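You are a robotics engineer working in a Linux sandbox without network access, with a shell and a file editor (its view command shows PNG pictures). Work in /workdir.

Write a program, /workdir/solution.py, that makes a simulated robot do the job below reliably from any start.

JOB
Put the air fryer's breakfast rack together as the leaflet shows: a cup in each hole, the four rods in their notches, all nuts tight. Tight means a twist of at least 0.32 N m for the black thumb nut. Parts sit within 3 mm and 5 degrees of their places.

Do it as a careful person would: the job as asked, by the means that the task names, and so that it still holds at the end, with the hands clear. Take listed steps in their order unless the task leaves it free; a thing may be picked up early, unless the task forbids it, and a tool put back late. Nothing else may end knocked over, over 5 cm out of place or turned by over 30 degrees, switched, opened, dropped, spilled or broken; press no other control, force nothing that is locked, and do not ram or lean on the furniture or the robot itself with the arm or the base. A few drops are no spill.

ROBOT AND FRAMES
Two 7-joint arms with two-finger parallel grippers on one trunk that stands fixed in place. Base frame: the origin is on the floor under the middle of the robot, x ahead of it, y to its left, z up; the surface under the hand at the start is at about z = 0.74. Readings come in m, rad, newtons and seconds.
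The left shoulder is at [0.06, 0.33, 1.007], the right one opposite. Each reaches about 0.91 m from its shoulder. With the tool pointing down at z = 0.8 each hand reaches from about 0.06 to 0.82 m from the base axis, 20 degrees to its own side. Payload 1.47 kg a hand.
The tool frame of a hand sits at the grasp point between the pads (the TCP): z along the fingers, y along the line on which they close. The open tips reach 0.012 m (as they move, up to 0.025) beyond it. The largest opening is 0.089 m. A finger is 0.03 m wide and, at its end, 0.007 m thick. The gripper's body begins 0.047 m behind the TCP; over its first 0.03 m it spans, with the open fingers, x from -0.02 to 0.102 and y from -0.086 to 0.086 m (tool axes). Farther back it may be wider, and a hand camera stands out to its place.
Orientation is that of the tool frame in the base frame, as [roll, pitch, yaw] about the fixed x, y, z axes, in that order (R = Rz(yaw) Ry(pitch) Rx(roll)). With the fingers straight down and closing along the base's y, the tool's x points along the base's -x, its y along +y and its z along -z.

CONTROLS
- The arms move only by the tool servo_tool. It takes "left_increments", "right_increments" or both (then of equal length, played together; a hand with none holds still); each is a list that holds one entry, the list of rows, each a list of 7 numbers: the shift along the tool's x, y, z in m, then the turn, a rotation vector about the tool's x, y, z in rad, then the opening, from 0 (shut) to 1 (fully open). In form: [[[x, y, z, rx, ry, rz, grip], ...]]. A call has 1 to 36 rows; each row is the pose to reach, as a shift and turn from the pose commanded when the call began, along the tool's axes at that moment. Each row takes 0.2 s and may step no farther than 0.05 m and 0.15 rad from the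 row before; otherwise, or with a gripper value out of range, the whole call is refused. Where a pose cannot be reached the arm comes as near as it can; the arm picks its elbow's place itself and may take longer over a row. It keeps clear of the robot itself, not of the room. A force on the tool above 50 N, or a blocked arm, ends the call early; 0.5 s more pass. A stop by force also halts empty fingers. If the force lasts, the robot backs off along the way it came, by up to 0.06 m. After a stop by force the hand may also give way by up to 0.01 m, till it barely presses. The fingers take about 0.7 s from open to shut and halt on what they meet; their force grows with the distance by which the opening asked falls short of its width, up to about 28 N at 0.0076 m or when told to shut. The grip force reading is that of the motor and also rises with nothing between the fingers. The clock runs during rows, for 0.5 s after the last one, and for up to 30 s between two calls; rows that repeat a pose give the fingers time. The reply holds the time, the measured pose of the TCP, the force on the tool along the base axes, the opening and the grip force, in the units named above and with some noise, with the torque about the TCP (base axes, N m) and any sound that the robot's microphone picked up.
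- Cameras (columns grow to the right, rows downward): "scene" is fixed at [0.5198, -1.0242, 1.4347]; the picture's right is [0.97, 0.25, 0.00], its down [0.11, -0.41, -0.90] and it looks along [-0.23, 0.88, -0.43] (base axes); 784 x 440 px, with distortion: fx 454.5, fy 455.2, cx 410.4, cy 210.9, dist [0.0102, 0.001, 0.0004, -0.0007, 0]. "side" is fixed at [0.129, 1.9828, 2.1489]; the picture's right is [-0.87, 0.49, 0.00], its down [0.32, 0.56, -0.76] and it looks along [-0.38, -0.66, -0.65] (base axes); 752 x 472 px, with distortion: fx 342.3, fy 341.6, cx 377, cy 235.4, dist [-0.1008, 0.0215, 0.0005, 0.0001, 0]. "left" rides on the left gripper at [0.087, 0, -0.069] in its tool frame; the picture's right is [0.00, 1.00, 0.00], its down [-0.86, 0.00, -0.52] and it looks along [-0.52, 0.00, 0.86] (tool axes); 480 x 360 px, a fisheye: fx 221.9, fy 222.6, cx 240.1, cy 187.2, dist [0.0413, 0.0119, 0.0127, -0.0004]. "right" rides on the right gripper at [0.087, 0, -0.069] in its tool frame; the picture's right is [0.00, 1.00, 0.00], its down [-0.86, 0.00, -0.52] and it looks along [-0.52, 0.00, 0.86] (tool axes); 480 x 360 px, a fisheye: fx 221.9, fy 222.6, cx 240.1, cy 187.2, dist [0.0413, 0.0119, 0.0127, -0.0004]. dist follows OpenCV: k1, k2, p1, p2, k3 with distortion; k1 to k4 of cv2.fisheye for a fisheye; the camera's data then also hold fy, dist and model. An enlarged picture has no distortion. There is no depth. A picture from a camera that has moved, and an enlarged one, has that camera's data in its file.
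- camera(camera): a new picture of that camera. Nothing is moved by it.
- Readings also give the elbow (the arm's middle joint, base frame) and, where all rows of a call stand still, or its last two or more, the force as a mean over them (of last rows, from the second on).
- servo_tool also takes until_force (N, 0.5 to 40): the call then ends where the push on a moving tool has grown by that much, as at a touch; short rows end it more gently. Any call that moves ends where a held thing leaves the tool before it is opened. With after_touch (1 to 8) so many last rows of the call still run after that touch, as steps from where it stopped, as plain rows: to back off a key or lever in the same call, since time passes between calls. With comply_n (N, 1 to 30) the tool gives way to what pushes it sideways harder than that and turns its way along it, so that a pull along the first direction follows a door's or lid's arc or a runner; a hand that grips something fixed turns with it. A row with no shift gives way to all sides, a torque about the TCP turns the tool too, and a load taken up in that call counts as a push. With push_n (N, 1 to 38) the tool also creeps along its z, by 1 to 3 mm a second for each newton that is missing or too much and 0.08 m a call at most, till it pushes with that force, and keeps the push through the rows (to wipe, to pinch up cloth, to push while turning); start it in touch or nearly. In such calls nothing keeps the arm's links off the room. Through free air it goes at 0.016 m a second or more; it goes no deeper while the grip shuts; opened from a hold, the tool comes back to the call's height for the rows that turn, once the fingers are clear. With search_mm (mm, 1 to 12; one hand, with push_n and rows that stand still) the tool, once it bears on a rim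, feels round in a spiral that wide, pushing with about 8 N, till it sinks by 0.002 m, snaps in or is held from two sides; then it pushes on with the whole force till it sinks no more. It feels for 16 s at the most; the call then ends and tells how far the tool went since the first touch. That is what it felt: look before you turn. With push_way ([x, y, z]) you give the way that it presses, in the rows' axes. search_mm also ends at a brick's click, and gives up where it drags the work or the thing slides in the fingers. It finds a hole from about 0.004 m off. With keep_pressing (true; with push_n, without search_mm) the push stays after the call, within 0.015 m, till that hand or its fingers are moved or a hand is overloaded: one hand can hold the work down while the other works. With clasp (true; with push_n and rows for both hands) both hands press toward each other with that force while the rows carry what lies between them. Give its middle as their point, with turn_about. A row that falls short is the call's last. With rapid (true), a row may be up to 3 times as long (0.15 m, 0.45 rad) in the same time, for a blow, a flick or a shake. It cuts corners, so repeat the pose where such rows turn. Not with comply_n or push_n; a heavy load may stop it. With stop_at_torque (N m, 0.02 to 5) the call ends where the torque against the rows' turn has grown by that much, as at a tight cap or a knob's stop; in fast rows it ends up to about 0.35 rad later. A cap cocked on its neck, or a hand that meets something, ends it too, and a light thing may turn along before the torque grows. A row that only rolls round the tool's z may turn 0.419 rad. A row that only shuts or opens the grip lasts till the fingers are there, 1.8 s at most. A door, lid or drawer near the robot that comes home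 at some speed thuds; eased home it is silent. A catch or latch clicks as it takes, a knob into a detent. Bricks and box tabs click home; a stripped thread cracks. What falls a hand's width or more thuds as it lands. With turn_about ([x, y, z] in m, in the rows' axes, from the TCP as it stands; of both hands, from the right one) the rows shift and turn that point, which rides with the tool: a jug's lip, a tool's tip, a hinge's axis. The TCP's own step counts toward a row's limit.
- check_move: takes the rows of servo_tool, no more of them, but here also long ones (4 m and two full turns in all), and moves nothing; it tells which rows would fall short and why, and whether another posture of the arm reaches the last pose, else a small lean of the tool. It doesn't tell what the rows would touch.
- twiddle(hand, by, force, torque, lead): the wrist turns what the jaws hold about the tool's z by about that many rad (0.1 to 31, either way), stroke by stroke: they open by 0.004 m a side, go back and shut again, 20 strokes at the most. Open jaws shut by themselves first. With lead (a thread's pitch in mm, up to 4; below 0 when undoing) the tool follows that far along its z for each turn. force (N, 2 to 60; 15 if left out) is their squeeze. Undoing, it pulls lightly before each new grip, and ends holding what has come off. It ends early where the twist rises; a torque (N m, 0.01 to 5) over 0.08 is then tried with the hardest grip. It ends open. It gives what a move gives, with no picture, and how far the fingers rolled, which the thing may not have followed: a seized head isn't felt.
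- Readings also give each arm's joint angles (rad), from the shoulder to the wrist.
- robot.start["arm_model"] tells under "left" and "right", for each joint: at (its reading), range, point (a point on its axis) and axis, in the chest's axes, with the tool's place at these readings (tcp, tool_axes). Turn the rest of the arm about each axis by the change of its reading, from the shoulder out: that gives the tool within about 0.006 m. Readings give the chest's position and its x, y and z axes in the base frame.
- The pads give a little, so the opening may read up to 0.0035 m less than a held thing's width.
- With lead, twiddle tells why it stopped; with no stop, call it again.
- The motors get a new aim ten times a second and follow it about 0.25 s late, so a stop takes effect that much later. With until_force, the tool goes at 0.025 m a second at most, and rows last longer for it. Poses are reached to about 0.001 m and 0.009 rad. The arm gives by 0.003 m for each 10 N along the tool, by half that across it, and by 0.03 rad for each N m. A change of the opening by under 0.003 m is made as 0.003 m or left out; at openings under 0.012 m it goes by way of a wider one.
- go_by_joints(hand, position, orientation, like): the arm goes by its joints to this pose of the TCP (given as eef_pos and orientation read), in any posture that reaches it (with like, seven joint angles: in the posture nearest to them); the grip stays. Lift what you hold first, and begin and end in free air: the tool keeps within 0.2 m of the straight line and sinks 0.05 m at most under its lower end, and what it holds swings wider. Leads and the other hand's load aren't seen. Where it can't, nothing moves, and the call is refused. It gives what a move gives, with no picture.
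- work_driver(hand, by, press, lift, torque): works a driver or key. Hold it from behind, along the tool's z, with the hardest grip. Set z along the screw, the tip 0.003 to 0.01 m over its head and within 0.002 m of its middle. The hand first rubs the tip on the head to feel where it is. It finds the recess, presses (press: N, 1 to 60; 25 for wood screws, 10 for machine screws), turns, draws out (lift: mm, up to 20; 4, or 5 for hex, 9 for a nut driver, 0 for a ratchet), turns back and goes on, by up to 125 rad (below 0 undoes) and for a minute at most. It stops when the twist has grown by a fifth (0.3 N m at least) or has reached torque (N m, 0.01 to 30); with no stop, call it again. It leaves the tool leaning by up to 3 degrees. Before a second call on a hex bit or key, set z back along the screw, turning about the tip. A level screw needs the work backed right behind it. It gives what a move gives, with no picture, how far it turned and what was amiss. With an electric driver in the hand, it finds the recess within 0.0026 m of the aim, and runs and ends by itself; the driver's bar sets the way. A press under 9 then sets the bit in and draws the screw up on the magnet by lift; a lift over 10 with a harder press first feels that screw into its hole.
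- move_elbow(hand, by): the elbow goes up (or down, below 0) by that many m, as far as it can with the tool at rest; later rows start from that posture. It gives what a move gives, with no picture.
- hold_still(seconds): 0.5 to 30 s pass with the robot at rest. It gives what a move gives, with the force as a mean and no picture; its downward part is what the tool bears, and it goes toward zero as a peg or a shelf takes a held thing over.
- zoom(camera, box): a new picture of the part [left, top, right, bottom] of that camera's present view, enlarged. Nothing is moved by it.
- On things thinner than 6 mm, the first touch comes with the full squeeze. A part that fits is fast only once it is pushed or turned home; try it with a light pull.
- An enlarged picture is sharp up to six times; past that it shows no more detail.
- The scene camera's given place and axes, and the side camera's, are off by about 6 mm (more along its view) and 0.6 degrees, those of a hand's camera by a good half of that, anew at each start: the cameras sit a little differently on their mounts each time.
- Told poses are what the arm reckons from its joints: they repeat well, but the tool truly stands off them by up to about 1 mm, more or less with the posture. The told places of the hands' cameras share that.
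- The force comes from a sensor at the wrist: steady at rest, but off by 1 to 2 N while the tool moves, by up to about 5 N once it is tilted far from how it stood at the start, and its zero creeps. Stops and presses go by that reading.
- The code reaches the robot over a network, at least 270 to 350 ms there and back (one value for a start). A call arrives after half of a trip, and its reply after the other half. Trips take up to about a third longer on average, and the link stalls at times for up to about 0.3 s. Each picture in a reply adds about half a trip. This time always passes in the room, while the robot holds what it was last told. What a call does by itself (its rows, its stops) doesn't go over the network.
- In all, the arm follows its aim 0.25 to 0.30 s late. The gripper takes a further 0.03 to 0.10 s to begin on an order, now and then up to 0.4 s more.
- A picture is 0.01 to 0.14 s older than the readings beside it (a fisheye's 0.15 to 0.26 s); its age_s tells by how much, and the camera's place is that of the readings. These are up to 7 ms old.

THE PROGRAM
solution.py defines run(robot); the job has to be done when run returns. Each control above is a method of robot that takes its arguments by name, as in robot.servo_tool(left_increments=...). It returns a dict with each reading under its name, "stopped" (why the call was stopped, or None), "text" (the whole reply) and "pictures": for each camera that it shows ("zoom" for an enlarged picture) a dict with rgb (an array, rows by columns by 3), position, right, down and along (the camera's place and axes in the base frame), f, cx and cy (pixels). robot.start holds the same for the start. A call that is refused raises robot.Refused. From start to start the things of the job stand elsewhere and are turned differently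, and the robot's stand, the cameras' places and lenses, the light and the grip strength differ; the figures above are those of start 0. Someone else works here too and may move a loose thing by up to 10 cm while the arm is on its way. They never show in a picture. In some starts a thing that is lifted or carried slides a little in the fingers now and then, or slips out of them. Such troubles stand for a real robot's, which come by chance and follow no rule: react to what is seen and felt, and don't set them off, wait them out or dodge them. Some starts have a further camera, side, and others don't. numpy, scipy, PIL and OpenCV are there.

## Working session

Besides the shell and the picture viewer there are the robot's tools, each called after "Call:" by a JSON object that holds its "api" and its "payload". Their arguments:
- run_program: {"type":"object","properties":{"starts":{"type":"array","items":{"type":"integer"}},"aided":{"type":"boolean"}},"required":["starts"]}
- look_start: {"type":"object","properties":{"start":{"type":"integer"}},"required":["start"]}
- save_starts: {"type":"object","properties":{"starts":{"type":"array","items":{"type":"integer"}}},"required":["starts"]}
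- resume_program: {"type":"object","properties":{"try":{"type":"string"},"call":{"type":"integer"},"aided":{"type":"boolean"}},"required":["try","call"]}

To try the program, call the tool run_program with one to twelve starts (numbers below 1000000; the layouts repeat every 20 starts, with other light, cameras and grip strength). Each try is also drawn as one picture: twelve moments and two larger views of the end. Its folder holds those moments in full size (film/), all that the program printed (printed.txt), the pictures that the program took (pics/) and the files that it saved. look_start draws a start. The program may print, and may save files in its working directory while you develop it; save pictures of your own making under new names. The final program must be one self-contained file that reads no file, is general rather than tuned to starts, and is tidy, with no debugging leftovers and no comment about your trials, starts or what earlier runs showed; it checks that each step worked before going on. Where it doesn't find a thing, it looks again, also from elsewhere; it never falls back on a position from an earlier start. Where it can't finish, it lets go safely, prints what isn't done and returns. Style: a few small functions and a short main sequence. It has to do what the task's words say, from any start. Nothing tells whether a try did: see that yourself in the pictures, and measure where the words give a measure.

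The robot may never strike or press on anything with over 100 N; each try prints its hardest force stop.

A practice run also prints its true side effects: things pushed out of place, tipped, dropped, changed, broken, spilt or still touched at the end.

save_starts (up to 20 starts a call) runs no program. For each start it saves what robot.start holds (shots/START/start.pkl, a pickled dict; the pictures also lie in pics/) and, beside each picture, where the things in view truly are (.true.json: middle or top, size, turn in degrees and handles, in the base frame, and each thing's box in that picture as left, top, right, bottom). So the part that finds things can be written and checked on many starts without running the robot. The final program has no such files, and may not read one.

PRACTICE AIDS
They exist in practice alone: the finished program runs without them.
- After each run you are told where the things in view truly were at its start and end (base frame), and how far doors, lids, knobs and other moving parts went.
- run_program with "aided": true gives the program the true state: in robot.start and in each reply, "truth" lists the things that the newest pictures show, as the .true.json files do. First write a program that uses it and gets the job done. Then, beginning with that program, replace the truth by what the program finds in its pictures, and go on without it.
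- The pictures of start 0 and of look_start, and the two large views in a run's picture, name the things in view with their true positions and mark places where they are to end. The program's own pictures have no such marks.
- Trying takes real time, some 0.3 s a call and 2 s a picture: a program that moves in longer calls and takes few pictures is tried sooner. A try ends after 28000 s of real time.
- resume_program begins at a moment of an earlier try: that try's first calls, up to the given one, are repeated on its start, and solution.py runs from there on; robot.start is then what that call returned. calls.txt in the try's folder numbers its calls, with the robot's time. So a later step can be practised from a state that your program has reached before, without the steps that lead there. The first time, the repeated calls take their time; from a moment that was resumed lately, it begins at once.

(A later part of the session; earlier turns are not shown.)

```bash
cd /workdir; f() { awk -F'[][ ]' -v a=$2 -v b=$3 '$2>=a && $2<=b' runs/043_start$1/log.txt | grep -v "cand\|jaws\|=== step\|hardest" | cut -c1-175; echo; }; f 32 582 620; f 55 686 803; for s in 21 26 46; do grep -E "examined|met |stood" runs/043_start$s/log.txt | cut -c1-150 | head -16; echo; done; sed -n 606,614p runs/043_start32/calls.txt
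```

```text
[589 885s f179] thumb nut seen at [ 437.46 -324.37  755.64] -10.0 0.71
[597 893s f229] thumb nut examined [ 436.82 -324.41  743.71] [179.9   0.5 -58.8] 0.9
[605 921s f229] gripped 0.0255 27.1 [-0.6 -0.3  2.8] [-0.38 -0.47  2.7  -1.96 -3.    1.01]
[608 924s f229] REFUSED it found no way there; nothing moved
[612 932s f229] TROUBLE row 1 steps farther than a row can; nothing moved
[615 935s f229] REFUSED it found no way there; nothing moved
[619 939s f229] TROUBLE row 1 steps farther than a row can; nothing moved

[693 1078s f317] thumb nut seen at [ 479.14 -336.34  758.72] -4.8 0.61
[701 1087s f367] thumb nut examined [ 479.27 -336.49  759.22] [-30.4  37.  -57.4] 0.86
[709 1109s f367] gripped 0.0252 27.5 [-0.4  0.5 -0.3] [ 0.08 -0.12  0.87 -2.93 -1.   -1.82]
[714 1120s f367] STOP servo_tool stopped in row 12 (right hand): the force on the tool passed its limit at 50 N (the readings are from after the stop); the commanded pose is n
[714 1120s f367] TROUBLE stopped in row 12 (right hand): the force on the tool passed its limit at 50 N (the readings are from after the stop); the commanded pose is now the m
[719 1132s f367] STOP servo_tool stopped in row 14 (right hand): the force on the tool passed its limit at 50 N (the readings are from after the stop); the commanded pose is n
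[719 1132s f367] TROUBLE stopped in row 14 (right hand): the force on the tool passed its limit at 50 N (the readings are from after the stop); the commanded pose is now the m
[724 1144s f367] stood 33.0 [-1.4  0.6  0.4]
[733 1159s f376] thumb nut seen at [ 415.93 -256.15  760.6 ] 6.9 1.0
[738 1168s f376] gripped 0.0252 27.7 [-0.8  0.7 -0.8] [ 0.14  0.07 -0.2   3.59  2.01  5.17]
[743 1174s f377] grip [ -0.55  -0.64   0.14  -2.15  12.73 -95.98] 0.89 0.0252
[745 1174s f378] rack [-0.25 -0.42  0.11 -0.    0.    1.39] 0.93
[747 1179s f378] over [-0.06  0.25 -0.26  0.09 -3.18  2.1 ] [-0.7  0.8 -0.5]
[748 1181s f378] down 5 0.3357 [-0.8  0.6  0.1] [-0.14 -0.13  0.01]
[755 1188s f379] thumb nut seated [  0.23   0.01   0.17  -0.38   0.01 -90.05] 1.0
[761 1199s f388] thumb nut seen at [ 603.78 -324.81  757.06] -2.0 0.57
[769 1209s f438] thumb nut examined [ 609.83 -322.81  756.15] [-23.   88.7   1. ] 0.95
[777 1237s f438] gripped 0.0244 27.5 [-1.   0.6 -0.5] [ 0.14 -0.01 -0.03  1.27  1.    0.88]
[781 1243s f438] INJECTED thumb nut [-0.01  0.02  0.32 -0.07  1.2 ] 0.0614
[781 1243s f438] TROUBLE dropped thumb nut
[789 1254s f447] thumb nut seen at [ 586.25 -293.61  755.66] 10.7 0.56
[797 1264s f497] thumb nut examined [ 591.82 -290.11  756.09] [-18.8  88.7   8.7] 0.9
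[803 1287s f497] met [-0.32 -0.13  8.49 -1.27  1.    2.35] [-0.9  0.6  0.5] [-0.12 -0.11  0.06]
[803 1287s f497] TROUBLE the fingers met something on the way to the thumb nut

[533 810s f202] thumb nut examined [ 562.73 -233.55  759.78] [-19.6  43.3 101.1] 0.89
[546 847s f202] stood 33.3 [-1.   0.6  2.4]
[608 940s f282] thumb nut examined [ 653.55 -322.75  748.5 ] [170.1  19.5  60.1] 0.9
[614 964s f282] met [-0.28  0.42  4.64 -1.82 -3.    0.63] [-0.7  0.2  0.8] [-0.12 -0.03 -0.03]
[614 964s f282] TROUBLE the fingers met something on the way to the thumb nut
[630 987s f341] thumb nut examined [ 653.41 -322.22  747.71] [-167.5   17.8  122.2] 0.89
[636 1010s f341] met [-0.81  0.65  5.5  -5.36 -1.   -0.64] [-1.   0.8  0.9] [-0.13 -0.08 -0.06]
[636 1010s f341] TROUBLE the fingers met something on the way to the thumb nut
[652 1034s f400] thumb nut examined [ 654.37 -322.15  748.62] [160.5 -10.  -25.7] 0.87
[658 1056s f400] met [-0.16  0.09  4.36  1.16  1.    1.17] [-0.5  0.3  0.9] [-0.13 -0.07 -0.05]
[658 1056s f400] TROUBLE the fingers met something on the way to the thumb nut
[702 1122s f471] thumb nut examined [ 654.47 -322.2   749.32] [160.3  -9.4 -25.8] 0.89
[708 1143s f471] met [ 0.03  0.39  3.68 -0.88  1.   -1.94] [-1.   0.2  1.2] [-0.16 -0.05 -0.04]
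[708 1143s f471] TROUBLE the fingers met something on the way to the thumb nut
[724 1167s f530] thumb nut examined [ 654.16 -322.18  748.5 ] [-178.8   21.6   91.3] 0.9
[730 1190s f530] met [-0.17  0.39  4.79  1.28 -3.    0.87] [-1.   0.5  0.8] [-0.14 -0.07 -0.05]

[613 993s f221] thumb nut examined [ 516.63 -170.98  759.4 ] [28.2 39.6 77. ] 0.83
[626 1028s f221] stood 33.6 [-0.2 -0.2  1.4]
[737 1196s f323] thumb nut examined [ 619.35 -130.04  756.14] [ 4.  88.8 56.6] 0.9
[743 1222s f323] met [-0.25 -0.6   4.63 -2.92 -1.   -1.85] [ 0.2 -0.3  0.8] [ 0.03  0.01 -0.03]
[743 1222s f323] TROUBLE the fingers met something on the way to the thumb nut
[759 1243s f382] thumb nut examined [ 588.81 -312.4   755.87] [0.3 0.2 2.6] 0.7
[796 1310s f444] thumb nut examined [ 619.61 -129.74  756.83] [-20.8  88.2  31.4] 0.87
[802 1337s f444] met [-0.08 -0.67  4.   -0.52  1.    3.05] [0.  0.2 0.7] [ 0.   -0.01 -0.01]
[802 1337s f444] TROUBLE the fingers met something on the way to the thumb nut
[818 1359s f503] thumb nut examined [ 618.95 -130.03  754.58] [ 3.9 88.8 56.5] 0.79
[824 1385s f503] met [ 0.2  -0.79  6.03 -5.11 -1.   -1.32] [ 0.2 -0.5  1.2] [-0.01 -0.06 -0.01]
[824 1385s f503] TROUBLE the fingers met something on the way to the thumb nut
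[840 1407s f562] thumb nut examined [ 619.12 -130.11  756.15] [ 4.3 88.9 56.8] 0.89
[846 1431s f562] met [-0.2  -0.79  4.83  0.22 -3.    3.79] [-0.1  0.3  1.5] [ 0.03 -0.05  0.  ]
[846 1431s f562] TROUBLE the fingers met something on the way to the thumb nut
[862 1453s f621] thumb nut examined [ 619.17 -130.15  756.26] [ 4.4 88.5 56.3] 0.85

[591 923s f222] thumb nut examined [ 537.8  -186.14  756.02] [  7.   89.1 137.5] 0.93
[604 962s f222] stood 31.5 [-0.2  0.5  1.4]
[669 1058s f302] thumb nut examined [ 603.01 -268.8   752.49] [  -5.8   89.5 -106.8] 0.93
[682 1100s f302] stood 31.4 [-0.5  0.3  1.4]
[727 1164s f373] thumb nut examined [ 568.38 -428.74  749.04] [ 10.7  80.2 100.8] 0.38
[739 1190s f424] thumb nut examined [ 490.14 -205.25  755.78] [  -8.9   89.9 -173.8] 0.94
[745 1216s f424] met [-1.22  0.23  5.5  -2.43  1.    2.28] [0.8 0.3 3.5] [0.   0.09 0.01]
[745 1216s f424] TROUBLE the fingers met something on the way to the thumb nut
[761 1239s f483] thumb nut examined [ 492.08 -204.6   755.47] [  26.6   89.2 -138.3] 0.92
[767 1265s f483] met [-0.21  0.51  7.01  0.25  2.    0.93] [-0.2 -0.6  3. ] [-0.01  0.16 -0.01]
[767 1265s f483] TROUBLE the fingers met something on the way to the thumb nut
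[783 1287s f542] thumb nut examined [ 494.37 -203.84  755.53] [  10.1   89.  -154.4] 0.93
[789 1314s f542] met [-0.35 -0.61  6.49  0.82 -3.    2.12] [-0.9 -0.1  3.9] [ 0.01  0.18 -0.04]
[789 1314s f542] TROUBLE the fingers met something on the way to the thumb nut
[805 1336s f601] thumb nut examined [ 495.72 -202.54  756.4 ] [ -11.7   89.2 -176.1] 0.94
[811 1362s f601] met [ 0.57  0.1   6.2  -0.39 -3.   -0.54] [0.  0.1 2.2] [ 0.06  0.16 -0.02]

606 922.2 s servo_tool
607 924.0 s servo_tool
608 929.7 s servo_tool
609 930.7 s servo_tool
610 932.0 s servo_tool
611 933.9 s servo_tool
612 935.0 s servo_tool
613 936.3 s servo_tool
614 937.3 s servo_tool
```

```bash
cd /workdir && cp dev/final_031.py solution.py && wc -l solution.py src/*.py src_v2/*.py && ls dev runs | head -100
```

```text
  1104 solution.py
    81 src/1_geometry.py
   188 src/2_shapes.py
   206 src/3_vision.py
   127 src/4_arm.py
    61 src/5_parts.py
   238 src/6_find.py
   377 src/7_steps.py
    77 src_v2/1_geometry.py
   146 src_v2/2_shapes.py
   206 src_v2/3_vision.py
   126 src_v2/4_arm.py
    51 src_v2/5_parts.py
   189 src_v2/6_find.py
   323 src_v2/7_steps.py
  3500 total
dev:
base.py
build.sh
final.py
final_031.py
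hooks.py
lib.py
mont.py
ortho.py
res.sh
sol_030.py
vis0.py
x_data.py
x_drop.py
x_drop2.py
x_elbow.py
x_inject.py
x_look.py
x_multi.py
x_nut.py
x_nut2.py
x_nut3.py
x_nut4.py
x_search.py
x_settle.py

runs:
002_start0
003_start0
004_start0
005_start0
006_start0
006_start5
007_start0
008_start0
009_start0
010_start0
011_start0
012_start6
013_start6
014_start6
015_start0
015_start1
015_start10
015_start12
015_start17
015_start19
015_start2
015_start3
015_start4
015_start5
015_start6
015_start7
016_start6
017_start6
018_start6
019_start6
020_start0
020_start1
020_start2
020_start3
020_start4
020_start5
020_start6
020_start7
021_start6
022_start6
023_start6
024_start6
025_start6
026_start0
026_start1
026_start2
026_start3
026_start4
026_start5
027_start3
028_start0
029_start20
029_start21
029_start22
029_start23
029_start24
029_start25
029_start26
029_start27
029_start28
029_start29
029_start30
029_start31
030_start32
030_start33
030_start34
030_start35
030_start36
030_start37
030_start38
030_start39
030_start40
030_start41
```

```bash
cd /workdir && cat src/1_geometry.py src/2_*.py src/3_*.py
```

```text
"""Assembles the air fryer's breakfast rack in the leaflet's order.

Every part is a list of model edges. The hand cameras find a part by matching these edges,
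measure how it sits in the fingers, and measure its place on the rack just before it goes in.

Poses are 4 x 4 matrices. A "hand" pose is the tool frame turned over, so that its z points up
and its x toward the camera when the fingers point down. A part's frame has z up, x along its
length and its origin in the middle of its top (a rod's: on its axis).
"""
from contextlib import suppress
from dataclasses import dataclass, replace
from typing import Callable

import cv2
import numpy as np
from scipy.optimize import least_squares
from scipy.spatial.transform import Rotation

TABLE = 0.74
POST_X, POST_Y = 0.092, 0.060
PLATE_TOP, CUP_TOP, ROD_AXIS, FRAME_TOP, KEEPER_TOP, POST_TOP = 0.020, 0.034, 0.0742, 0.083, 0.091, 0.100
NUT_TOP, NUT_LOOSE = 0.1073, 0.111
POSTS = [(POST_X, POST_Y), (-POST_X, -POST_Y), (POST_X, -POST_Y), (-POST_X, POST_Y)]
CUP_HOLES = [(x, y) for x in (0.0, 0.054, -0.054) for y in (0.032, -0.032)]
NOTCHES = (-0.0405, -0.0135, 0.0135, 0.0405)
TRAY = (0.164, 0.129)  # half the length and width of either tray of parts
MAX_GAP = 0.0888


class Trouble(Exception):
    """A step went wrong."""


class RackLost(Trouble):
    """The rack isn't where it was."""


# ---------------------------------------------------------------- poses

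def pose(x=0.0, y=0.0, z=0.0, yaw=0.0, pitch=0.0, roll=0.0):
    matrix = np.eye(4)
    matrix[:3, :3] = Rotation.from_euler("xyz", [roll, pitch, yaw]).as_matrix()
    matrix[:3, 3] = x, y, z
    return matrix


def twist(vector):
    """The pose made of a shift and a rotation vector."""
    matrix = pose(*vector[:3])
    matrix[:3, :3] = Rotation.from_rotvec(vector[3:]).as_matrix()
    return matrix


def untwist(matrix):
    return np.r_[matrix[:3, 3], Rotation.from_matrix(matrix[:3, :3]).as_rotvec()]


def apply(matrix, points):
    return np.asarray(points) @ matrix[:3, :3].T + matrix[:3, 3]


def heading(matrix):
    return np.arctan2(matrix[1, 0], matrix[0, 0])


def wrap(angle, period=2 * np.pi):
    return (angle + period / 2) % period - period / 2


def apart(a, b):
    """The level distance of two poses."""
    return np.linalg.norm(a[:2, 3] - b[:2, 3])


def tipped(place):
    return place[2, 2] < 0.8


inv = np.linalg.inv
FLIP = pose(roll=np.pi)

# ---------------------------------------------------------------- shapes
# An edge sample is [point, tangent, shade]. Shade is 1 where the tangent's left side (the inside
# of a loop) is the darker one, and 0 where that isn't known. "eye" is the camera in the part's frame.

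def arc(centre, radius, count, shade=0, middle=0.0, half=np.pi):
    angle = middle + half * ((2 * np.arange(count) + 1) / count - 1)
    cos, sin, zero = np.cos(angle), np.sin(angle), np.zeros(count)
    return np.c_[centre + radius * np.c_[cos, sin, zero], -sin, cos, zero, zero + shade]


def line(start, end, count, shade=0):
    span = np.subtract(end, start)
    points = start + (np.arange(count)[:, None] + 0.5) / count * span
    return np.c_[points, np.tile([*span / np.linalg.norm(span), shade], (count, 1))]


def outline(half_x, half_y, z, count, shade=0, corner=0.0):
    x, y = half_x - corner, half_y - corner
    short = max(6, int(count * half_y / half_x))
    edges = [line((s * x, s * half_y, z), (-s * x, s * half_y, z), count, shade) for s in (1, -1)]
    edges += [line((s * half_x, -s * y, z), (s * half_x, s * y, z), short, shade) for s in (1, -1)]
    if corner:
        edges += [arc((sx * x, sy * y, z), corner, 3, shade, np.arctan2(sy, sx), np.pi / 4)
                  for sx in (1, -1) for sy in (1, -1)]
    return np.vstack(edges)


def barrel(eye, start, end, radius, count):
    """The two contour lines of a cylinder."""
    axis = np.subtract(end, start) / np.linalg.norm(np.subtract(end, start))
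    toward = eye - start - axis * ((eye - start) @ axis)
    distance = np.linalg.norm(toward) + 1e-9
    cos = min(radius / distance, 0.99)
    side = np.sqrt(1 - cos ** 2) * np.cross(axis, toward)
    shifts = [radius / distance * (cos * toward + s * side) for s in (1, -1)]
    return np.vstack([line(start + shift, end + shift, count) for shift in shifts])


def cone(eye, top, bottom, height, count, shade=0):
    """The contour of an upright cone with these radii, and the near side of its rim."""
    toward = np.arctan2(eye[1], eye[0])
    half = np.arccos(np.clip((top + (top - bottom) * eye[2] / height) / (np.hypot(*eye[:2]) + 1e-9), -1, 1))
    edges = [arc((0, 0, 0), top, count, shade, toward + np.pi, np.pi - half)] if eye[2] > 0 else []
    if half > 0.4 or not edges:
        edges += [arc((0, 0, -height), bottom, count * 2 // 3, shade, toward, half),
                  arc((0, 0, 0), top, count // 2, 0, toward, half)]
        for angle in (toward + half, toward - half):
            way = np.array([np.cos(angle), np.sin(angle), 0])
            edges.append(line(top * way, bottom * way - (0, 0, height), count // 4))
    return np.vstack(edges)


def post_edges(eye, x=0.0, y=0.0):
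    return np.vstack([arc((x, y, POST_TOP), 0.002, 16),
                      barrel(eye, (x, y, 0.091), (x, y, 0.099), 0.003, 7),
                      barrel(eye, (x, y, 0.084), (x, y, 0.090), 0.003, 3),
                      barrel(eye, (x, y, 0.030), (x, y, 0.080), 0.003, 10)])


def tray_edges(eye):
    return outline(*TRAY, 0, 40, 0, 0.012)


def rim_edges(eye):
    return outline(0.1067, 0.0736, 0.0123, 30, 1, 0.011)


def base_edges(eye):
    collars = [arc((x, y, 0.0182), 0.0064, 20) for x, y in POSTS]
    return np.vstack([rim_edges(eye), *collars, *(post_edges(eye, x, y) for x, y in POSTS)])


def plate_edges(eye):
    return np.vstack([outline(0.102, 0.070, 0, 30), *(arc((x, y, 0), 0.0039, 14) for x, y in POSTS),
                      *(arc((x, y, 0), 0.0208, 32) for x, y in CUP_HOLES)])


def plated_edges(eye):
    return plate_edges(eye) + (0, 0, PLATE_TOP, 0, 0, 0, 0)


def cup_edges(eye):
    return np.vstack([cone(eye, 0.022, 0.0171, 0.030, 36), arc((0, 0, 0.0011), 0.0205, 30)])


def frame_edges(eye):
    edges = []
    for s in (1, -1):
        x = s * POST_Y
        edges += [arc((x, 0, 0), 0.0065, 24), arc((x, 0, 0), 0.0036, 20, 1),
                  barrel(eye, (x, 0, -0.003), (x, 0, -0.061), 0.0065, 8)]
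        if np.hypot(eye[0] - x, eye[1]) > 0.012:
            edges.append(arc((x, 0, -0.062), 0.0065, 8, 0, np.arctan2(eye[1], eye[0] - x), 1.1))
        for start, end in ((0.0, 0.0083), (0.0187, 0.0353), (0.0457, 0.053)):
            edges += [line((s * start, y, 0), (s * end, y, 0), int(400 * (end - start))) for y in (0.0015, -0.0015)]
    edges += [line((x + s, -0.0012, 0), (x + s, 0.0012, 0), 2) for x in NOTCHES for s in (0.0051, -0.0051)]
    return np.vstack(edges)


def rod_edges(eye):
    edges = [barrel(eye, (-0.087, 0, 0), (0.087, 0, 0), 0.006, 30)]
    toward = np.arctan2(eye[1], eye[2])
    for s in (1, -1):
        edges.append(barrel(eye, (s * 0.091, 0, 0), (s * 0.097, 0, 0), 0.0025, 6))
        for x, radius, count in ((0.0885, 0.0057, 14), (0.0986, 0.0022, 8)):
            edges.append(arc((0, 0, s * x), radius, count, 0, toward, 1.2)[:, [2, 1, 0, 5, 4, 3, 6]])
    return np.vstack(edges)


def keeper_edges(eye):
    return np.vstack([outline(0.070, 0.008, 0, 30), *(arc((x, 0, 0), 0.004, 24) for x in (POST_Y, -POST_Y))])


def nut_outline(eye):
    return cone(eye, 0.0126, 0.0126, 0.010, 32, 1)


def nut_edges(eye):
    flutes = [(radius * np.cos(k * np.pi / 18), radius * np.sin(k * np.pi / 18), -0.0011)
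              for k, radius in enumerate([0.01297, 0.01225] * 19)]
    return np.vstack([arc((0, 0, 0), 0.00327, 36), *(line(a, b, 2) for a, b in zip(flutes[:36], flutes[1:]))])


def tipped_cup_edges(eye):
    return cone(eye, 0.022, 0.0171, 0.030, 36)


def tipped_frame_edges(eye):
    y = np.copysign(0.0015, eye[1])
    edges = [line((-0.053, y, -0.038), (0.053, y, -0.038), 24)]
    for x in (POST_Y, -POST_Y):
        edges.append(barrel(eye, (x, 0, -0.002), (x, 0, -0.060), 0.0065, 10))
        edges += [arc((x, 0, z), 0.0065, 5, 0, np.arctan2(eye[1], eye[0] - x), 1.0) for z in (0, -0.062)]
    for x in NOTCHES:
        edges.append(line((x - 0.003, y, -0.011), (x + 0.003, y, -0.011), 2))
        for s in (1, -1):
            edges += [line((x + s * 0.0055, y, 0), (x + s * 0.013, y, 0), 3),
                      line((x + s * 0.0031, y, -0.003), (x + s * 0.0031, y, -0.011), 3)]
    return np.vstack(edges)


def tipped_keeper_edges(eye):
    y = np.copysign(0.008, eye[1])
    edges = [line((x, y, 0), (x, y, -0.008), 6) for x in (0.07, -0.07)]
    for z, far in ((0, eye[2] > 0), (-0.008, eye[2] < -0.008)):
        edges.append(line((-0.07, -y if far else y, z), (0.07, -y if far else y, z), 30))
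        if far:
            edges += [line((x, y, z), (x, -y, z), 3) for x in (0.07, -0.07)]
    return np.vstack(edges)


def tipped_nut_edges(eye):
    rims = ((0.0033, 0), (0.0126, -0.0008), (0.0126, -0.0098), (0.007, -0.016), (0.0033, -0.016))
    edges = np.vstack([*(arc((0, 0, z), radius, 32) for radius, z in rims),
                       barrel(eye, (0, 0, -0.001), (0, 0, -0.009), 0.0128, 8),
                       barrel(eye, (0, 0, -0.0125), (0, 0, -0.016), 0.007, 5)])
    rays = edges[:, None, :3] + np.linspace(0.004, 0.2, 40)[:, None] * (eye - edges[:, None, :3])
    solid = np.interp(-rays[..., 2], (0, 0.0098, 0.0125, 0.016), (0.0122, 0.0122, 0.0066, 0.0066), 0, 0)
    return edges[(np.hypot(rays[..., 0], rays[..., 1]) >= solid).all(axis=1)]


def on_its_side(shape):
    return lambda eye: shape(eye[[0, 2, 1]])[:, [0, 2, 1, 3, 5, 4, 6]]


def squashed(shape, share):
    return lambda eye: shape(eye) * (1, share, 1, 1, share, 1, 1)


def block(x, y, z):
    """A box from its three spans, as its two far corners; it hides what lies behind it."""
    return np.sort(np.array([x, y, z], float), axis=1).T


def tip_reach(gap):
    """How far the fingertips reach beyond the grasp point."""
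    return np.interp(gap, [0, 0.013, 0.027, 0.044, 0.062, MAX_GAP], [0.0243, 0.025, 0.025, 0.0235, 0.0206, 0.012])


def gripper_blocks(gap):
    tip, face = -tip_reach(gap), gap / 2
    blocks = [block((-0.03, 0.024), (-0.06, 0.06), (0.044, 0.06))]
    for s in (1, -1):
        blocks += [block((-0.016, 0.016), (s * (face - 0.0005), s * (face + 0.008)), (tip - 0.001, tip + 0.04)),
                   block((-0.009, 0.009), (s * face, s * (face + 0.014)), (tip + 0.006, tip + 0.045)),
                   block((-0.015, 0.015), (s * face, s * (face + 0.04)), (tip + 0.04, 0.06))]
    return blocks

# ---------------------------------------------------------------- vision

def camera_pose(picture):
    matrix = pose(*picture["position"])
    axes = np.c_[picture["right"], picture["down"], picture["along"]]
    matrix[:3, :3] = Rotation.from_matrix(axes).as_matrix()
    return matrix


def pixels(lens, points):
    """Where points, given in the camera's frame, show in its picture."""
    flat, depth = points[..., :2], np.maximum(points[..., 2:], 1e-4)
    if lens.get("model") == "fisheye":
        radius = np.linalg.norm(flat, axis=-1, keepdims=True) + 1e-12
        angle = np.arctan2(radius, depth)
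        flat = flat / radius * angle * np.polyval([*lens["dist"][::-1], 1], angle ** 2)
    else:
        flat = flat / depth
    return flat * (lens["f"], lens.get("fy", lens["f"])) + (lens["cx"], lens["cy"])


def gradients(image):
    """The colour gradients along x and y, and the strength from which one counts as an edge."""
    smooth = cv2.GaussianBlur(16 * np.sqrt(image.astype(np.float32) + 4), (0, 0), 0.9)
    gx, gy = (cv2.Sobel(smooth, -1, dx, 1 - dx, scale=1 / 8) for dx in (1, 0))
    grain = np.sqrt((gx ** 2 + gy ** 2).sum(axis=2))[image.max(axis=2) > 0]
    return gx, gy, float(np.clip(1.5 * np.median(grain), 0.8, 3.0)) if grain.size else 3.0


def edge_maps(gx, gy, floor, spread):
    """Edge strength from 0 to 1: 16 maps by the way that it gets lighter, then 8 for either way."""
    xx, xy, yy = (gx * gx).sum(axis=2), (gx * gy).sum(axis=2), (gy * gy).sum(axis=2)
    light_x, light_y = gx.sum(axis=2), gy.sum(axis=2)
    kernel = cv2.getStructuringElement(cv2.MORPH_ELLIPSE, (2 * spread + 1,) * 2)
    maps = np.empty((24, *xx.shape), np.float32)
    for k in range(8):
        cos, sin = np.float32(np.cos(k * np.pi / 8)), np.float32(np.sin(k * np.pi / 8))
        across = np.maximum(cos * cos * xx + 2 * cos * sin * xy + sin * sin * yy, 0)
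        edge = np.maximum(np.sqrt(across) - np.sqrt(np.maximum(xx + yy - across, 0)) - floor / 2, 0)
        edge /= edge + 2 * floor
        rising = cos * light_x + sin * light_y > 0
        for index, strength in ((k, edge * rising), (k + 8, edge * ~rising), (k + 16, edge)):
            maps[index] = cv2.GaussianBlur(cv2.dilate(strength, kernel), (0, 0), 0.6 * spread)
    return maps


def map_index(normal, shade):
    way = np.round(np.arctan2(normal[:, 1], normal[:, 0]) * 8 / np.pi).astype(int)
    return np.where(shade > 0, way % 16, 16 + way % 8)


class View:
    """A picture with its camera's pose, and the boxes that hide things in it."""

    def __init__(self, picture, camera, screens=()):
        self.picture, self.camera, self.screens = picture, camera, list(screens)
        self.gx, self.gy, self.floor = gradients(picture["rgb"])
        self.size = np.array(self.gx.shape[1::-1])

    def project(self, place, points):
        return pixels(self.picture, apply(inv(self.camera) @ place, points))

    def hidden(self, points):
        """Which points of the base frame lie behind a box."""
        hidden = np.zeros(len(points), bool)
        for place, blocks in self.screens:
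            eye = apply(inv(place), self.camera[:3, 3])
            rays = apply(inv(place), points) - eye + 1e-12
            crossing = (np.array(blocks) - eye)[:, :, None] / rays
            enter, leave = crossing.min(axis=1).max(axis=2), crossing.max(axis=1).min(axis=2)
            hidden |= ((enter < leave) & (leave > 0) & (enter < 0.995)).any(axis=0)
        return hidden

    def edges(self, shape, place):
        """A shape's visible edge samples: their points, pixels, normals in the picture and shades."""
        edges = shape(apply(inv(place), self.camera[:3, 3]))
        at = self.project(place, edges[:, :3])
        tangent = self.project(place, edges[:, :3] + 1e-5 * edges[:, 3:6]) - at
        normal = tangent[:, ::-1] * (-1, 1) / (np.linalg.norm(tangent, axis=1, keepdims=True) + 1e-12)
        shown = ((at > 3) & (at < self.size - 4)).all(axis=1) & ~self.hidden(apply(place, edges[:, :3]))
        return edges[shown, :3], at[shown], normal[shown], edges[shown, 6]

    def scale(self, place, points):
        """Pixels to the metre at these points."""
        return self.picture["f"] / np.median(apply(inv(self.camera) @ place, points)[:, 2])

    def match(self, at, normal, shade, window):
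        """How far along each normal the picture has its edge, and how sure that edge is."""
        steps = np.arange(-round(2 * window) - 2, round(2 * window) + 3) / 2
        slope = 0
        for aside in (-1.5, 0, 1.5):
            grid = (at + aside * normal[:, ::-1] * (1, -1))[:, None] + steps[:, None] * normal[:, None]
            gx, gy = (cv2.remap(g, grid.astype(np.float32), None, cv2.INTER_LINEAR) for g in (self.gx, self.gy))
            slope = slope + (gx * normal[:, None, :1] + gy * normal[:, None, 1:]) / 3
        strength = np.linalg.norm(slope, axis=2) * ((slope.sum(axis=2) > 0) | (shade[:, None] == 0))
        middle = strength[:, 2:-2]
        peak = (middle > strength[:, 1:-3]) & (middle >= strength[:, 3:-1]) & (middle > self.floor)
        sureness = peak * middle / (middle + 3 * self.floor)
        best = np.argmax(sureness * np.exp(-0.8 * (steps[2:-2] / window) ** 2), axis=1)
        rows = np.arange(len(at))
        before, top, after = (strength[rows, best + k] for k in (0, 2, 4))
        fine = np.clip((after - before) / np.maximum(2 * (2 * top - before - after), 1e-6), -0.5, 0.5)
        return steps[best + 2] + fine, sureness[rows, best]


def refine(views, shape, start, prior, slack, windows):
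    """Pulls a shape's edges onto those of the views. Returns its pose and the share that matches."""
    place, share = start, 0.0
    for window in windows:
        rows = []
        for view in views:
            points, at, normal, shade = view.edges(shape, place)
            if len(points):
                scale = view.scale(place, points)
                reach = np.clip(window * scale, 2.5, 25)
                moves = [((view.project(place @ twist(1e-5 * way), points) - at) * normal).sum(axis=1) / 1e-5
                         for way in np.eye(6)]
                rows.append(np.c_[(*moves, *view.match(at, normal, shade, reach),
                                   np.tile([max(0.6, reach / 4), 0.8 + 0.00015 * scale], (len(at), 1)))])
        if sum(map(len, rows)) < 12:
            return start, 0.0
        rows = np.vstack(rows)
        slopes, (offset, sureness, soft, near) = rows[:, :6] * slack, rows[:, 6:].T
        strayed, step = untwist(inv(prior) @ place) / slack, np.zeros(6)
        for _ in range(5):
            weight = 0.15 * sureness / soft ** 2 / (1 + ((offset - slopes @ step) / soft) ** 2)
            step = np.linalg.solve(slopes.T * weight @ slopes + np.eye(6), slopes.T * weight @ offset - strayed)
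        place = place @ twist(step * slack)
        share = np.mean((sureness > 0) & (abs(offset - slopes @ step) < near))
    return place, share


def best_of(fits):
    return max(fits, key=lambda found: found[1], default=(None, 0.0))


def fit(views, shape, guess, slack, tries=4):
    """The best pose of a shape within the slack (3 shifts, 3 turns, in its axes) round a guess."""
    slack = np.maximum(slack, 1e-6)
    trials = np.random.default_rng(0).uniform(-1, 1, (5000, 6)) * slack
    trials[:1500] *= np.linspace(0, 0.6, 1500)[:, None]
    turns = Rotation.from_rotvec(trials[:, 3:]).as_matrix()
    score, grain = np.zeros(len(trials)), max(slack[:3].max() / 8, 0.0004)
    for view in views:
        points, _, normal, shade = (a[::2] for a in view.edges(shape, guess))
        if len(points):
            maps = edge_maps(view.gx, view.gy, view.floor, int(np.clip(grain * view.scale(guess, points), 1, 12)))
            at = view.project(guess, points @ turns.transpose(0, 2, 1) + trials[:, None, :3])
            at = np.clip(at + 0.5, 0, view.size - 1).astype(int)
            score += maps[map_index(normal, shade), at[..., 1], at[..., 0]].sum(axis=1)
    fits = []
    for _ in range(tries):
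        best = trials[np.argmax(score)]
        score[(abs(trials - best)[:, :3].max(axis=1) < 2 * grain)] -= score.max() * 0.1
        windows = np.r_[2.0, 1.5, 1.0, 0.7] * grain
        fits.append(refine(views, shape, guess @ twist(best), guess, slack, [*windows, 0.0005, 0.0004, 0.0003]))
    return best_of(fits)


def track(views, shape, guess, slack):
    """Fits a shape near where it should be and, if that matches poorly, in a wider range too."""
    near = fit(views, shape, guess, slack)
    return near if near[1] > 0.72 else best_of([near, fit(views, shape, guess, 3 * np.array(slack))])


def template(shape, cell):
    """A shape's top edges in three groups: its long sides, its ends, and where its sides must not go on."""
    edges = shape(np.array([0, 0, 10.0]))
    edges = edges[(abs(edges[:, 5]) < 0.1) & (abs(edges[:, 2] - edges[0, 2]) < 0.0065)]
    edges = edges[np.unique(np.round(edges[:, :2] / (2 * cell)), axis=0, return_index=True)[1]]
    end = edges[:, 0].max()
    long = (abs(edges[:, 3]) > 0.999) & (abs(edges[:, 0]) < 0.7 * end)
    if long.sum() < 8:
        return edges, edges, edges[:0]
    side = abs(edges[long, 1]).max()
    beyond = [line((s * (end + 0.002), y, 0), (s * (end + 0.014), y, 0), 4) for s in (1, -1) for y in (side, -side)]
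    return edges[long], edges[~long], np.vstack(beyond)


def scan(view, shape, level, middle, span, yaws, paint=None):
    """Searches a level plane for a shape. Returns (score, pose) of its likeliest places."""
    cell = 0.0012
    groups = template(shape, cell)
    half, border = int(span / cell), int(np.hypot(*np.vstack(groups)[:, :2].T).max() / cell) + 2
    grid = np.arange(-half - border, half + border + 1) * cell
    x, y = np.meshgrid(middle[0] + grid, middle[1] - grid)
    at = view.project(np.eye(4), np.dstack([x, y, np.full_like(x, TABLE + level)])).astype(np.float32)
    image = cv2.remap(view.picture["rgb"], at, None, cv2.INTER_LINEAR)
    maps, size, inner = edge_maps(*gradients(image), 1), 2 * half + 1, np.s_[border:-border, border:-border]
    best, best_yaw = np.zeros((2, size, size), np.float32)
    for yaw in yaws:
        means = np.zeros((3, size, size), np.float32)
        for mean, edges in zip(means, groups):
            points, tangent = (apply(pose(yaw=yaw), part)[:, :2] * (1, -1) for part in (edges[:, :3], edges[:, 3:6]))
            index = map_index(tangent[:, ::-1] * (-1, 1), edges[:, 6])
            for k, (column, row) in zip(index, np.round(points / cell).astype(int) + border):
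                mean += maps[k, row:row + size, column:column + size]
            mean /= max(len(edges), 1)
        score = np.sqrt(means[0] * np.maximum(means[1] - 0.7 * means[2], 0))
        best_yaw[score > best] = yaw
        best = np.maximum(best, score)
    if paint:
        best *= paint(image.astype(np.float32))[inner]
    peaks = (best >= cv2.dilate(best, np.ones((17, 17)))) & (best > 0.1)
    hits = sorted(zip(best[peaks], x[inner][peaks], y[inner][peaks], best_yaw[peaks]), reverse=True)
    return [(score, pose(x, y, TABLE + level, yaw)) for score, x, y, yaw in hits[:12]]
```

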